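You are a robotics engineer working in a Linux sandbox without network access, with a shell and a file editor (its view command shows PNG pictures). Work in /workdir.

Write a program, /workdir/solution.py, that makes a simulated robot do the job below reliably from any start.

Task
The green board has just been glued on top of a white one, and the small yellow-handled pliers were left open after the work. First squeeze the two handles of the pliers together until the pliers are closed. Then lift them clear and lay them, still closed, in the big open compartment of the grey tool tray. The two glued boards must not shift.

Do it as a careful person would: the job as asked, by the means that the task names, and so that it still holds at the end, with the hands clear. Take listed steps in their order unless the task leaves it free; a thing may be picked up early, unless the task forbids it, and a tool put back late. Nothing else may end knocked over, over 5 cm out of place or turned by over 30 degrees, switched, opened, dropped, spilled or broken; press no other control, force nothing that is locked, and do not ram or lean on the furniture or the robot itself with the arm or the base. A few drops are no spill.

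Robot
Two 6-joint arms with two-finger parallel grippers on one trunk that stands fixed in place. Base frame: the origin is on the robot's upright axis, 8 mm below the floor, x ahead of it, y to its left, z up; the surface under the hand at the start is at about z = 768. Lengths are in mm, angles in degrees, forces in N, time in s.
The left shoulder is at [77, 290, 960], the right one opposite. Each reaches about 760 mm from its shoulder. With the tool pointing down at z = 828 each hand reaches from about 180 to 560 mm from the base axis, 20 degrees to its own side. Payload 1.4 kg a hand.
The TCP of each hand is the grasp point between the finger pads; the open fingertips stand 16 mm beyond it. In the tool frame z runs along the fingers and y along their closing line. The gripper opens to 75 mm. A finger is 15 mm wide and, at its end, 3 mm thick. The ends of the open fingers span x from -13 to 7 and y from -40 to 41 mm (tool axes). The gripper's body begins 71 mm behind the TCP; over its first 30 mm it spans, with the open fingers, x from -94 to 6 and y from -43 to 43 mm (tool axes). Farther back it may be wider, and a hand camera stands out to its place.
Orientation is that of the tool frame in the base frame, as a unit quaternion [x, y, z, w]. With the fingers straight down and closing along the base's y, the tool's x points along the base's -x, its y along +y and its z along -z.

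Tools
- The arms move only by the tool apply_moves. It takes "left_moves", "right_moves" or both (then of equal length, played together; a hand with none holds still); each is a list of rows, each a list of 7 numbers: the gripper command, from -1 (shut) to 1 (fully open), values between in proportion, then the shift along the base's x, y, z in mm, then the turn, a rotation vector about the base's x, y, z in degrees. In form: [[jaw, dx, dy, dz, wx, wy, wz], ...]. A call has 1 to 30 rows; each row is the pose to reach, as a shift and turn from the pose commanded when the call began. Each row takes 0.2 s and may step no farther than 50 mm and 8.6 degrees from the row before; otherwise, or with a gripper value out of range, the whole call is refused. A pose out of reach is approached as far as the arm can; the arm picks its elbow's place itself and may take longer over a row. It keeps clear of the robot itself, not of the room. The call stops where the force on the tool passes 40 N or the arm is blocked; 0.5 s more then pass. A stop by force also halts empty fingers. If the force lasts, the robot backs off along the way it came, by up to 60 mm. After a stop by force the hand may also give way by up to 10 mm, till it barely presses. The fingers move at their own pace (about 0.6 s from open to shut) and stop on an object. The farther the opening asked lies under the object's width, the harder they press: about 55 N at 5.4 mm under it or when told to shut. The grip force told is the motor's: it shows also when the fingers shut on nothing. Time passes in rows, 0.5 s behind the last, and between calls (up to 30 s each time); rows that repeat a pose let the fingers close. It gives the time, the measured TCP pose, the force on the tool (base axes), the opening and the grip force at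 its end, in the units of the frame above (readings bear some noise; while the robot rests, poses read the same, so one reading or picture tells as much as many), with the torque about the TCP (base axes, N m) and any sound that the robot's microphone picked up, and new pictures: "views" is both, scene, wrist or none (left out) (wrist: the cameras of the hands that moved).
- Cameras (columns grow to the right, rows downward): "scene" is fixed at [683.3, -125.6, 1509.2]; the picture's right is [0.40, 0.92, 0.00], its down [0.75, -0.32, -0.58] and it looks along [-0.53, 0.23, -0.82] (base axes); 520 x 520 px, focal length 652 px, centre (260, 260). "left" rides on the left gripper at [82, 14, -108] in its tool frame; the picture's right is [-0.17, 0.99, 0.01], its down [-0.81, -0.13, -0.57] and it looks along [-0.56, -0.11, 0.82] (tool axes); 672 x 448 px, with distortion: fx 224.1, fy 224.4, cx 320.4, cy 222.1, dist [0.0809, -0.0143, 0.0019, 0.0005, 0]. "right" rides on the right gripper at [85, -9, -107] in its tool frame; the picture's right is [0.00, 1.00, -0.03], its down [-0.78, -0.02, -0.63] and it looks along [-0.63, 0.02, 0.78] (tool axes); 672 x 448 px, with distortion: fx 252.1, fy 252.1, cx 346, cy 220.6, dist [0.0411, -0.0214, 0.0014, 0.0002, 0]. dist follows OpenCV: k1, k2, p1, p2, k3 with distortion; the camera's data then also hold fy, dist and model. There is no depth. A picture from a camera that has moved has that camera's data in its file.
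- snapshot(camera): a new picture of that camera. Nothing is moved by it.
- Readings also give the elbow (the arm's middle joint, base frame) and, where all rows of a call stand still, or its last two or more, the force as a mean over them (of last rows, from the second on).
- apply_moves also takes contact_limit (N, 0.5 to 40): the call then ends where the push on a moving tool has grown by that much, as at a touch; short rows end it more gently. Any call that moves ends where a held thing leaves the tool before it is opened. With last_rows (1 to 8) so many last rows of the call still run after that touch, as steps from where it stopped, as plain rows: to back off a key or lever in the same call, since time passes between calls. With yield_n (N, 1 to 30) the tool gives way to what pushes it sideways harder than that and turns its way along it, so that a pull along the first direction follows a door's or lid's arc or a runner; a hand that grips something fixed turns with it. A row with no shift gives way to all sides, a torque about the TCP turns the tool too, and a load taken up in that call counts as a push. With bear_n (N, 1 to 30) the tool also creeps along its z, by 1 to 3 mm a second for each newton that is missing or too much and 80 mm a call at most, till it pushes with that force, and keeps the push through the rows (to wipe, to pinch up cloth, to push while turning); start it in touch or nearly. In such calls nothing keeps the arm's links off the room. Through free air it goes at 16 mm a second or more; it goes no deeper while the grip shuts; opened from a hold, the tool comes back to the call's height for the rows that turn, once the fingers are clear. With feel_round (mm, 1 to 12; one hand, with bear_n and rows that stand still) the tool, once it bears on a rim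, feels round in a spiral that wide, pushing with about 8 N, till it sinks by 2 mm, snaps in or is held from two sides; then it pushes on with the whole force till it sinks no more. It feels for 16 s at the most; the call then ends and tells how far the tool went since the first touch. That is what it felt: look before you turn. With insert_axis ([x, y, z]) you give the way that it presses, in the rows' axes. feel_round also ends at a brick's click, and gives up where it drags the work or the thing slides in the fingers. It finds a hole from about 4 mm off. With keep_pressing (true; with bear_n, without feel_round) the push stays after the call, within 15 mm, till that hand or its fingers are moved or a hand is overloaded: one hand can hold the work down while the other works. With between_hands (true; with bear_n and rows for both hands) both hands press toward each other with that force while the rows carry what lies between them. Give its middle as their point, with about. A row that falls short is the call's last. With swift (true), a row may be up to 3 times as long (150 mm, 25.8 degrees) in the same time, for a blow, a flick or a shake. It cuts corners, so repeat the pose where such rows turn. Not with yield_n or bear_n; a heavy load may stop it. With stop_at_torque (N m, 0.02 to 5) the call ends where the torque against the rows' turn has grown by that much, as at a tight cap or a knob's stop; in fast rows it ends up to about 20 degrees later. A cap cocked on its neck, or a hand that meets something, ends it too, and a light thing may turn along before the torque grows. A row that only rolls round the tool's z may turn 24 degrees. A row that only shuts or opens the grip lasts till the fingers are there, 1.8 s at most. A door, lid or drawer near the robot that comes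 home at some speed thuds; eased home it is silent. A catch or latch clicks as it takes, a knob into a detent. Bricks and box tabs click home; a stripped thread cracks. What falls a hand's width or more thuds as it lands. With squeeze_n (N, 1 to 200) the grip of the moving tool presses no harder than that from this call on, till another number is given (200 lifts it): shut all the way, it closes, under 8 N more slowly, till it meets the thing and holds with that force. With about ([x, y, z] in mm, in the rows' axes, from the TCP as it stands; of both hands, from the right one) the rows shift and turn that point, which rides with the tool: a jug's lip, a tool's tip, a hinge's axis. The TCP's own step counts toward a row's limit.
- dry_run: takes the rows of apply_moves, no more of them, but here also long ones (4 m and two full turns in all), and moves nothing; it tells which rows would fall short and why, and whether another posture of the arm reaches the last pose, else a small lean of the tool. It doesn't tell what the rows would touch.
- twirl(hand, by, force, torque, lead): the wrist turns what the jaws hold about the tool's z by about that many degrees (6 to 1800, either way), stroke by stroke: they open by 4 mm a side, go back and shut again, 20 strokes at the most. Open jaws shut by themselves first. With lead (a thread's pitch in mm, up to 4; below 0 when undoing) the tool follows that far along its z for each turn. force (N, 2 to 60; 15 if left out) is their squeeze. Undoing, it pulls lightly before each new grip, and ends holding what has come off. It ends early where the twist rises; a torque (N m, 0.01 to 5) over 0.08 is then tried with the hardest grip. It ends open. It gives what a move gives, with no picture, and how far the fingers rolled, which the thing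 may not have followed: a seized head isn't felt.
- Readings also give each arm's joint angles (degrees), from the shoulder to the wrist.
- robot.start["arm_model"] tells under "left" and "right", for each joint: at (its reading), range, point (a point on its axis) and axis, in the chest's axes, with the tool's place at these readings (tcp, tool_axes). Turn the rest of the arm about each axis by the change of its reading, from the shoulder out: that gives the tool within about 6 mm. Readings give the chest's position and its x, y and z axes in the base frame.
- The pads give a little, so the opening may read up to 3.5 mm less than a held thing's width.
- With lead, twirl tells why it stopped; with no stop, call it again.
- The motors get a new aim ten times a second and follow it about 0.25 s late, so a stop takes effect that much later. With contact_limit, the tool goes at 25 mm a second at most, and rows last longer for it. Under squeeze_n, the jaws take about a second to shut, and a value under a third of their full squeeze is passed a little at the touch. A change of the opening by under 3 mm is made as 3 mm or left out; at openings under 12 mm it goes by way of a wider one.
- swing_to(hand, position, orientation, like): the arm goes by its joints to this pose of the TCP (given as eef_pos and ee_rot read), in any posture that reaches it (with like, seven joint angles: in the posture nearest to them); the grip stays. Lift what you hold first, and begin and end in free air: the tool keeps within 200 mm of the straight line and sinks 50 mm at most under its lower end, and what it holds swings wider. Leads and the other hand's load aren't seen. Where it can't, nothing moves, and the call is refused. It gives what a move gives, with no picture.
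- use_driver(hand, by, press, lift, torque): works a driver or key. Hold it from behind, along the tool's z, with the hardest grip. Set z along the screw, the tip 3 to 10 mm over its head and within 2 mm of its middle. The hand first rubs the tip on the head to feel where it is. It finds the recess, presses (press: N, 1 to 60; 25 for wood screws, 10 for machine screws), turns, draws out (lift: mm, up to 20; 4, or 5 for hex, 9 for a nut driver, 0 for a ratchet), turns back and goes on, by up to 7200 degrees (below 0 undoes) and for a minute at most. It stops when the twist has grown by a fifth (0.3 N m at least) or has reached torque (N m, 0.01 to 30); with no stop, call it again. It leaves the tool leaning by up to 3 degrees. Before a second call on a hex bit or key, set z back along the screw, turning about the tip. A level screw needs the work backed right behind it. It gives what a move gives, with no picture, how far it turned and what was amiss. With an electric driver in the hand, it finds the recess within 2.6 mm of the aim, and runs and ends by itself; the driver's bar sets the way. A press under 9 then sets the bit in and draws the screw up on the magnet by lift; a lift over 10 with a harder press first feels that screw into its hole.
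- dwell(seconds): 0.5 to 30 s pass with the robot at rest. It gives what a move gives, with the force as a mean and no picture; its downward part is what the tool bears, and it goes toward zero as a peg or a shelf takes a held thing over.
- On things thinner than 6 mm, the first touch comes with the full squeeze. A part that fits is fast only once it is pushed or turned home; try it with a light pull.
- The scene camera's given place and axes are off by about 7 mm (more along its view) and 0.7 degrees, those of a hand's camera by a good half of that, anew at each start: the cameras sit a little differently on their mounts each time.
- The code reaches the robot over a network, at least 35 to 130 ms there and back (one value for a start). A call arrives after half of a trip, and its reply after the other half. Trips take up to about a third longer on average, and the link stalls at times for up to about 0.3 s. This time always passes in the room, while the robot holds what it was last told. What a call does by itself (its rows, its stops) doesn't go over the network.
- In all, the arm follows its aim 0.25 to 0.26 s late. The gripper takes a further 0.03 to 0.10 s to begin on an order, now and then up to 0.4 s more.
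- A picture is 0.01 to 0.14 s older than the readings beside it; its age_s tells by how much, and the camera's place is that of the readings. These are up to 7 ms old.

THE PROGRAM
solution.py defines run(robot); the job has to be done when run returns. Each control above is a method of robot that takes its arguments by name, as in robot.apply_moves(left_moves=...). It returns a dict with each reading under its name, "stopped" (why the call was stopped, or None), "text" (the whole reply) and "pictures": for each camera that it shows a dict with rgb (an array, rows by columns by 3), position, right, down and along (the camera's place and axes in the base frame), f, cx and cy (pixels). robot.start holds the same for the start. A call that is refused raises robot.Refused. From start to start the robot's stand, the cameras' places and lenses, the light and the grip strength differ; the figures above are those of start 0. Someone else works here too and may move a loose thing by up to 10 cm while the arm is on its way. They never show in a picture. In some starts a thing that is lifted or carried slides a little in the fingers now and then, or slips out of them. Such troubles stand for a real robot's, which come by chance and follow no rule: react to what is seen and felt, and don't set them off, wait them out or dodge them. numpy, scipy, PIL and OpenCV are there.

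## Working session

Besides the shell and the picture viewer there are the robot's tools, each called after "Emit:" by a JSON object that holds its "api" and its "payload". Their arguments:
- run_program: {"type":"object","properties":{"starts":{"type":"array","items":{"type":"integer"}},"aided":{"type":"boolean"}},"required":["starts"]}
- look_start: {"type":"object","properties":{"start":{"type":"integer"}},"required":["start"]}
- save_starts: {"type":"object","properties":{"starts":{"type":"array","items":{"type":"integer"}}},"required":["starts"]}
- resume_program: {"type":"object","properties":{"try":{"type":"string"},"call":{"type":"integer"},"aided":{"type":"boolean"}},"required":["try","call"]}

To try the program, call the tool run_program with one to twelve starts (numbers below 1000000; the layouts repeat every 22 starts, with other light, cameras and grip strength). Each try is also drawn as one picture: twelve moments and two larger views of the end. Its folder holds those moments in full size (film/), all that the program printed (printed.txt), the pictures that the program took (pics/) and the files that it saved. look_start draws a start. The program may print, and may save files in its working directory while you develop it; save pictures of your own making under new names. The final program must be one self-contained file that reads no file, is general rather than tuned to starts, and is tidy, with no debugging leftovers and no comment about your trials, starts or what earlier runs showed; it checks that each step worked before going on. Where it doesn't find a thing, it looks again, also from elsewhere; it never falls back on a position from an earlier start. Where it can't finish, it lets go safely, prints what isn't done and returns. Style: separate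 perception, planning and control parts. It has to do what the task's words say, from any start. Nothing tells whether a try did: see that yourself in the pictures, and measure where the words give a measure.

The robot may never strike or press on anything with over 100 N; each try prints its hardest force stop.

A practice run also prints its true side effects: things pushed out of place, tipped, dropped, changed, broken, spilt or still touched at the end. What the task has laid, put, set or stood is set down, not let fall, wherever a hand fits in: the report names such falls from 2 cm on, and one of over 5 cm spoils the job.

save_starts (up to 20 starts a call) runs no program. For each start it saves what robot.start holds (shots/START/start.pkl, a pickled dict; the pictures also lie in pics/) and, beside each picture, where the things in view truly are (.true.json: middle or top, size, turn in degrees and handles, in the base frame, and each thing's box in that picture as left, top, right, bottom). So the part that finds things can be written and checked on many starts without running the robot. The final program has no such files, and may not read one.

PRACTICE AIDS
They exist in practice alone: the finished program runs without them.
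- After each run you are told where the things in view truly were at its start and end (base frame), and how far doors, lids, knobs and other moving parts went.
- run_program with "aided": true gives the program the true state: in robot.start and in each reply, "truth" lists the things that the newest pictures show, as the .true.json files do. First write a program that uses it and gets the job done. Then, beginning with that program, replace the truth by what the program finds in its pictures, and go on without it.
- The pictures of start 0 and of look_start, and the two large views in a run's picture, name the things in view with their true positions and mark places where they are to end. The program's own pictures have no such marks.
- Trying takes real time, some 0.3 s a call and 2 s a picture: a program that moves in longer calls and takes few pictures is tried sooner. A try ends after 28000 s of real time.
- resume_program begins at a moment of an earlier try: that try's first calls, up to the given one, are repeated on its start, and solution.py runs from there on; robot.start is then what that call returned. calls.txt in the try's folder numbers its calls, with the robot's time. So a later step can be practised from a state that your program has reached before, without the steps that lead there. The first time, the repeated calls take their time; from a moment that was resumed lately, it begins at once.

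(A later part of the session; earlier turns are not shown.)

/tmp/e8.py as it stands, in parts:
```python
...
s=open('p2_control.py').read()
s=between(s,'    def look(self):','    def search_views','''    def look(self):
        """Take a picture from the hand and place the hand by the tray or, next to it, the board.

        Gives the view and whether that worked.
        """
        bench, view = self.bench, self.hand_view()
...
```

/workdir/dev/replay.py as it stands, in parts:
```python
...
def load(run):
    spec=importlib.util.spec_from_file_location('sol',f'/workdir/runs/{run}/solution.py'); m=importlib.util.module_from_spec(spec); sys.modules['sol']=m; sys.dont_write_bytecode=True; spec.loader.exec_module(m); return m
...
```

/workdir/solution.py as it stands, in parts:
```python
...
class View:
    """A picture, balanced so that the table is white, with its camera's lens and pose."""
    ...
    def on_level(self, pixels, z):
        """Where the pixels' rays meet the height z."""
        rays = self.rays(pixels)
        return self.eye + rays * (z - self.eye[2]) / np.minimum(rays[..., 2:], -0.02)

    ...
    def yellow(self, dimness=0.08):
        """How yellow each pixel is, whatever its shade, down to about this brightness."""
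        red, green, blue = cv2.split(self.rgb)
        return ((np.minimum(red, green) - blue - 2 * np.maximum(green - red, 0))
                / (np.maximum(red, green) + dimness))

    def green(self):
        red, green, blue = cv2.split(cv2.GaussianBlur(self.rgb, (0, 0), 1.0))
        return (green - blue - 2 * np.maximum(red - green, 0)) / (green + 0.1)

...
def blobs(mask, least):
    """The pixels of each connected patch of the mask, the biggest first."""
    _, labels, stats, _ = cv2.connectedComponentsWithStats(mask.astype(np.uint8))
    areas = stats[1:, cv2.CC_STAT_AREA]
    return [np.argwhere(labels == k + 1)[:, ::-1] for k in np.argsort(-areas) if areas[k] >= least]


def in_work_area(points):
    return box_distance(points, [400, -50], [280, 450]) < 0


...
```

```bash
cd /workdir && cat > dev/boardshift3.py <<'EOF'
import sys, glob, json, numpy as np, cv2
sys.path.insert(0, '/workdir'); sys.dont_write_bytecode = True
import solution as S
from PIL import Image
from scipy.ndimage import shift as ndshift
from scipy.optimize import minimize
for run in sys.argv[1:]:
    d = json.load(open(f'{run}/pics/000_scene.json'))
    d = dict(d['camera'] if isinstance(d.get('camera'), dict) else d)
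    fr = sorted(glob.glob(f'{run}/film/*.png'))
    vs = [S.View({**d, 'rgb': cv2.resize(np.array(Image.open(f).convert('RGB'))[:, 120:520], (520, 520), interpolation=cv2.INTER_CUBIC)}, .7) for f in (fr[0], fr[-1])]
    patches = [p for p in S.blobs(vs[1].green() > 0.12, 800) if S.in_work_area(vs[1].on_level(p.mean(0), 785))]
    if not patches: print(run, 'no green patch'); continue
    hull = np.zeros((520, 520), np.uint8); cv2.fillConvexPoly(hull, cv2.convexHull(patches[0].astype(np.int32)), 1)
    inner = cv2.erode(hull, np.ones((15, 15))) > 0
    pl = cv2.dilate(((vs[0].yellow(0.6) > 0.2) | (inner & (vs[0].green() < 0.08))).astype(np.uint8), np.ones((9, 9))) > 0
    ring = (cv2.dilate(hull, np.ones((9, 9))) > 0) & ~inner
    def hp(v):
        g = np.log(v.grey + .02); return cv2.GaussianBlur(g, (0, 0), .7) - cv2.GaussianBlur(g, (0, 0), 2)
    out = []
    for name, (a, b), m in (('speckles', [hp(v) for v in vs], inner & ~pl), ('colour', [v.green() for v in vs], ring & ~pl)):
        r = minimize(lambda s: -np.corrcoef(ndshift(a, s[::-1], order=3)[m], b[m])[0, 1], [0, 0], method='Nelder-Mead', options=dict(initial_simplex=[[0,0],[1,0],[0,1]], xatol=.01, fatol=1e-5))
        c = patches[0].mean(0); sh = vs[1].on_level(c + r.x, 785) - vs[1].on_level(c, 785)
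        out.append('%s %.2f mm (cc %.2f)' % (name, np.linalg.norm(sh), -r.fun))
    print(run, *out, sep='  ')
EOF
python3 dev/boardshift3.py runs/039_* runs/040_* runs/032_start106
```

```text
runs/039_start2200  speckles 0.01 mm (cc 0.99)  colour 0.02 mm (cc 1.00)
runs/039_start2201  speckles 0.00 mm (cc 1.00)  colour 0.08 mm (cc 1.00)
runs/039_start2202  speckles 0.03 mm (cc 0.99)  colour 0.24 mm (cc 1.00)
runs/039_start2203  speckles 0.02 mm (cc 0.99)  colour 0.08 mm (cc 1.00)
runs/039_start2204  speckles 0.03 mm (cc 1.00)  colour 0.01 mm (cc 1.00)
runs/039_start2205  speckles 0.01 mm (cc 1.00)  colour 0.02 mm (cc 1.00)
runs/039_start2206  speckles 0.02 mm (cc 1.00)  colour 0.06 mm (cc 1.00)
runs/039_start2207  speckles 0.01 mm (cc 1.00)  colour 0.18 mm (cc 1.00)
runs/039_start2208  speckles 0.00 mm (cc 0.99)  colour 0.11 mm (cc 0.99)
runs/039_start2209  speckles 0.13 mm (cc 0.99)  colour 0.16 mm (cc 0.99)
runs/039_start2210  speckles 0.06 mm (cc 0.99)  colour 0.08 mm (cc 1.00)
runs/040_start2211  speckles 0.02 mm (cc 0.99)  colour 0.28 mm (cc 0.99)
runs/040_start2212  speckles 0.08 mm (cc 1.00)  colour 0.13 mm (cc 1.00)
runs/040_start2213  speckles 0.06 mm (cc 0.99)  colour 0.48 mm (cc 0.99)
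runs/040_start2214  speckles 0.05 mm (cc 0.99)  colour 0.15 mm (cc 1.00)
runs/040_start2215  speckles 0.05 mm (cc 0.96)  colour 1.52 mm (cc 0.74)
runs/040_start2216  speckles 0.03 mm (cc 1.00)  colour 0.19 mm (cc 1.00)
runs/040_start2217  speckles 0.04 mm (cc 0.99)  colour 0.18 mm (cc 1.00)
runs/040_start2218  speckles 0.01 mm (cc 1.00)  colour 0.08 mm (cc 1.00)
runs/040_start2219  speckles 0.04 mm (cc 0.99)  colour 0.18 mm (cc 0.99)
runs/040_start2220  speckles 0.04 mm (cc 0.99)  colour 0.07 mm (cc 1.00)
runs/040_start2221  speckles 0.01 mm (cc 0.99)  colour 0.09 mm (cc 1.00)
runs/032_start106  speckles 1.79 mm (cc 0.96)  colour 1.85 mm (cc 0.99)
```

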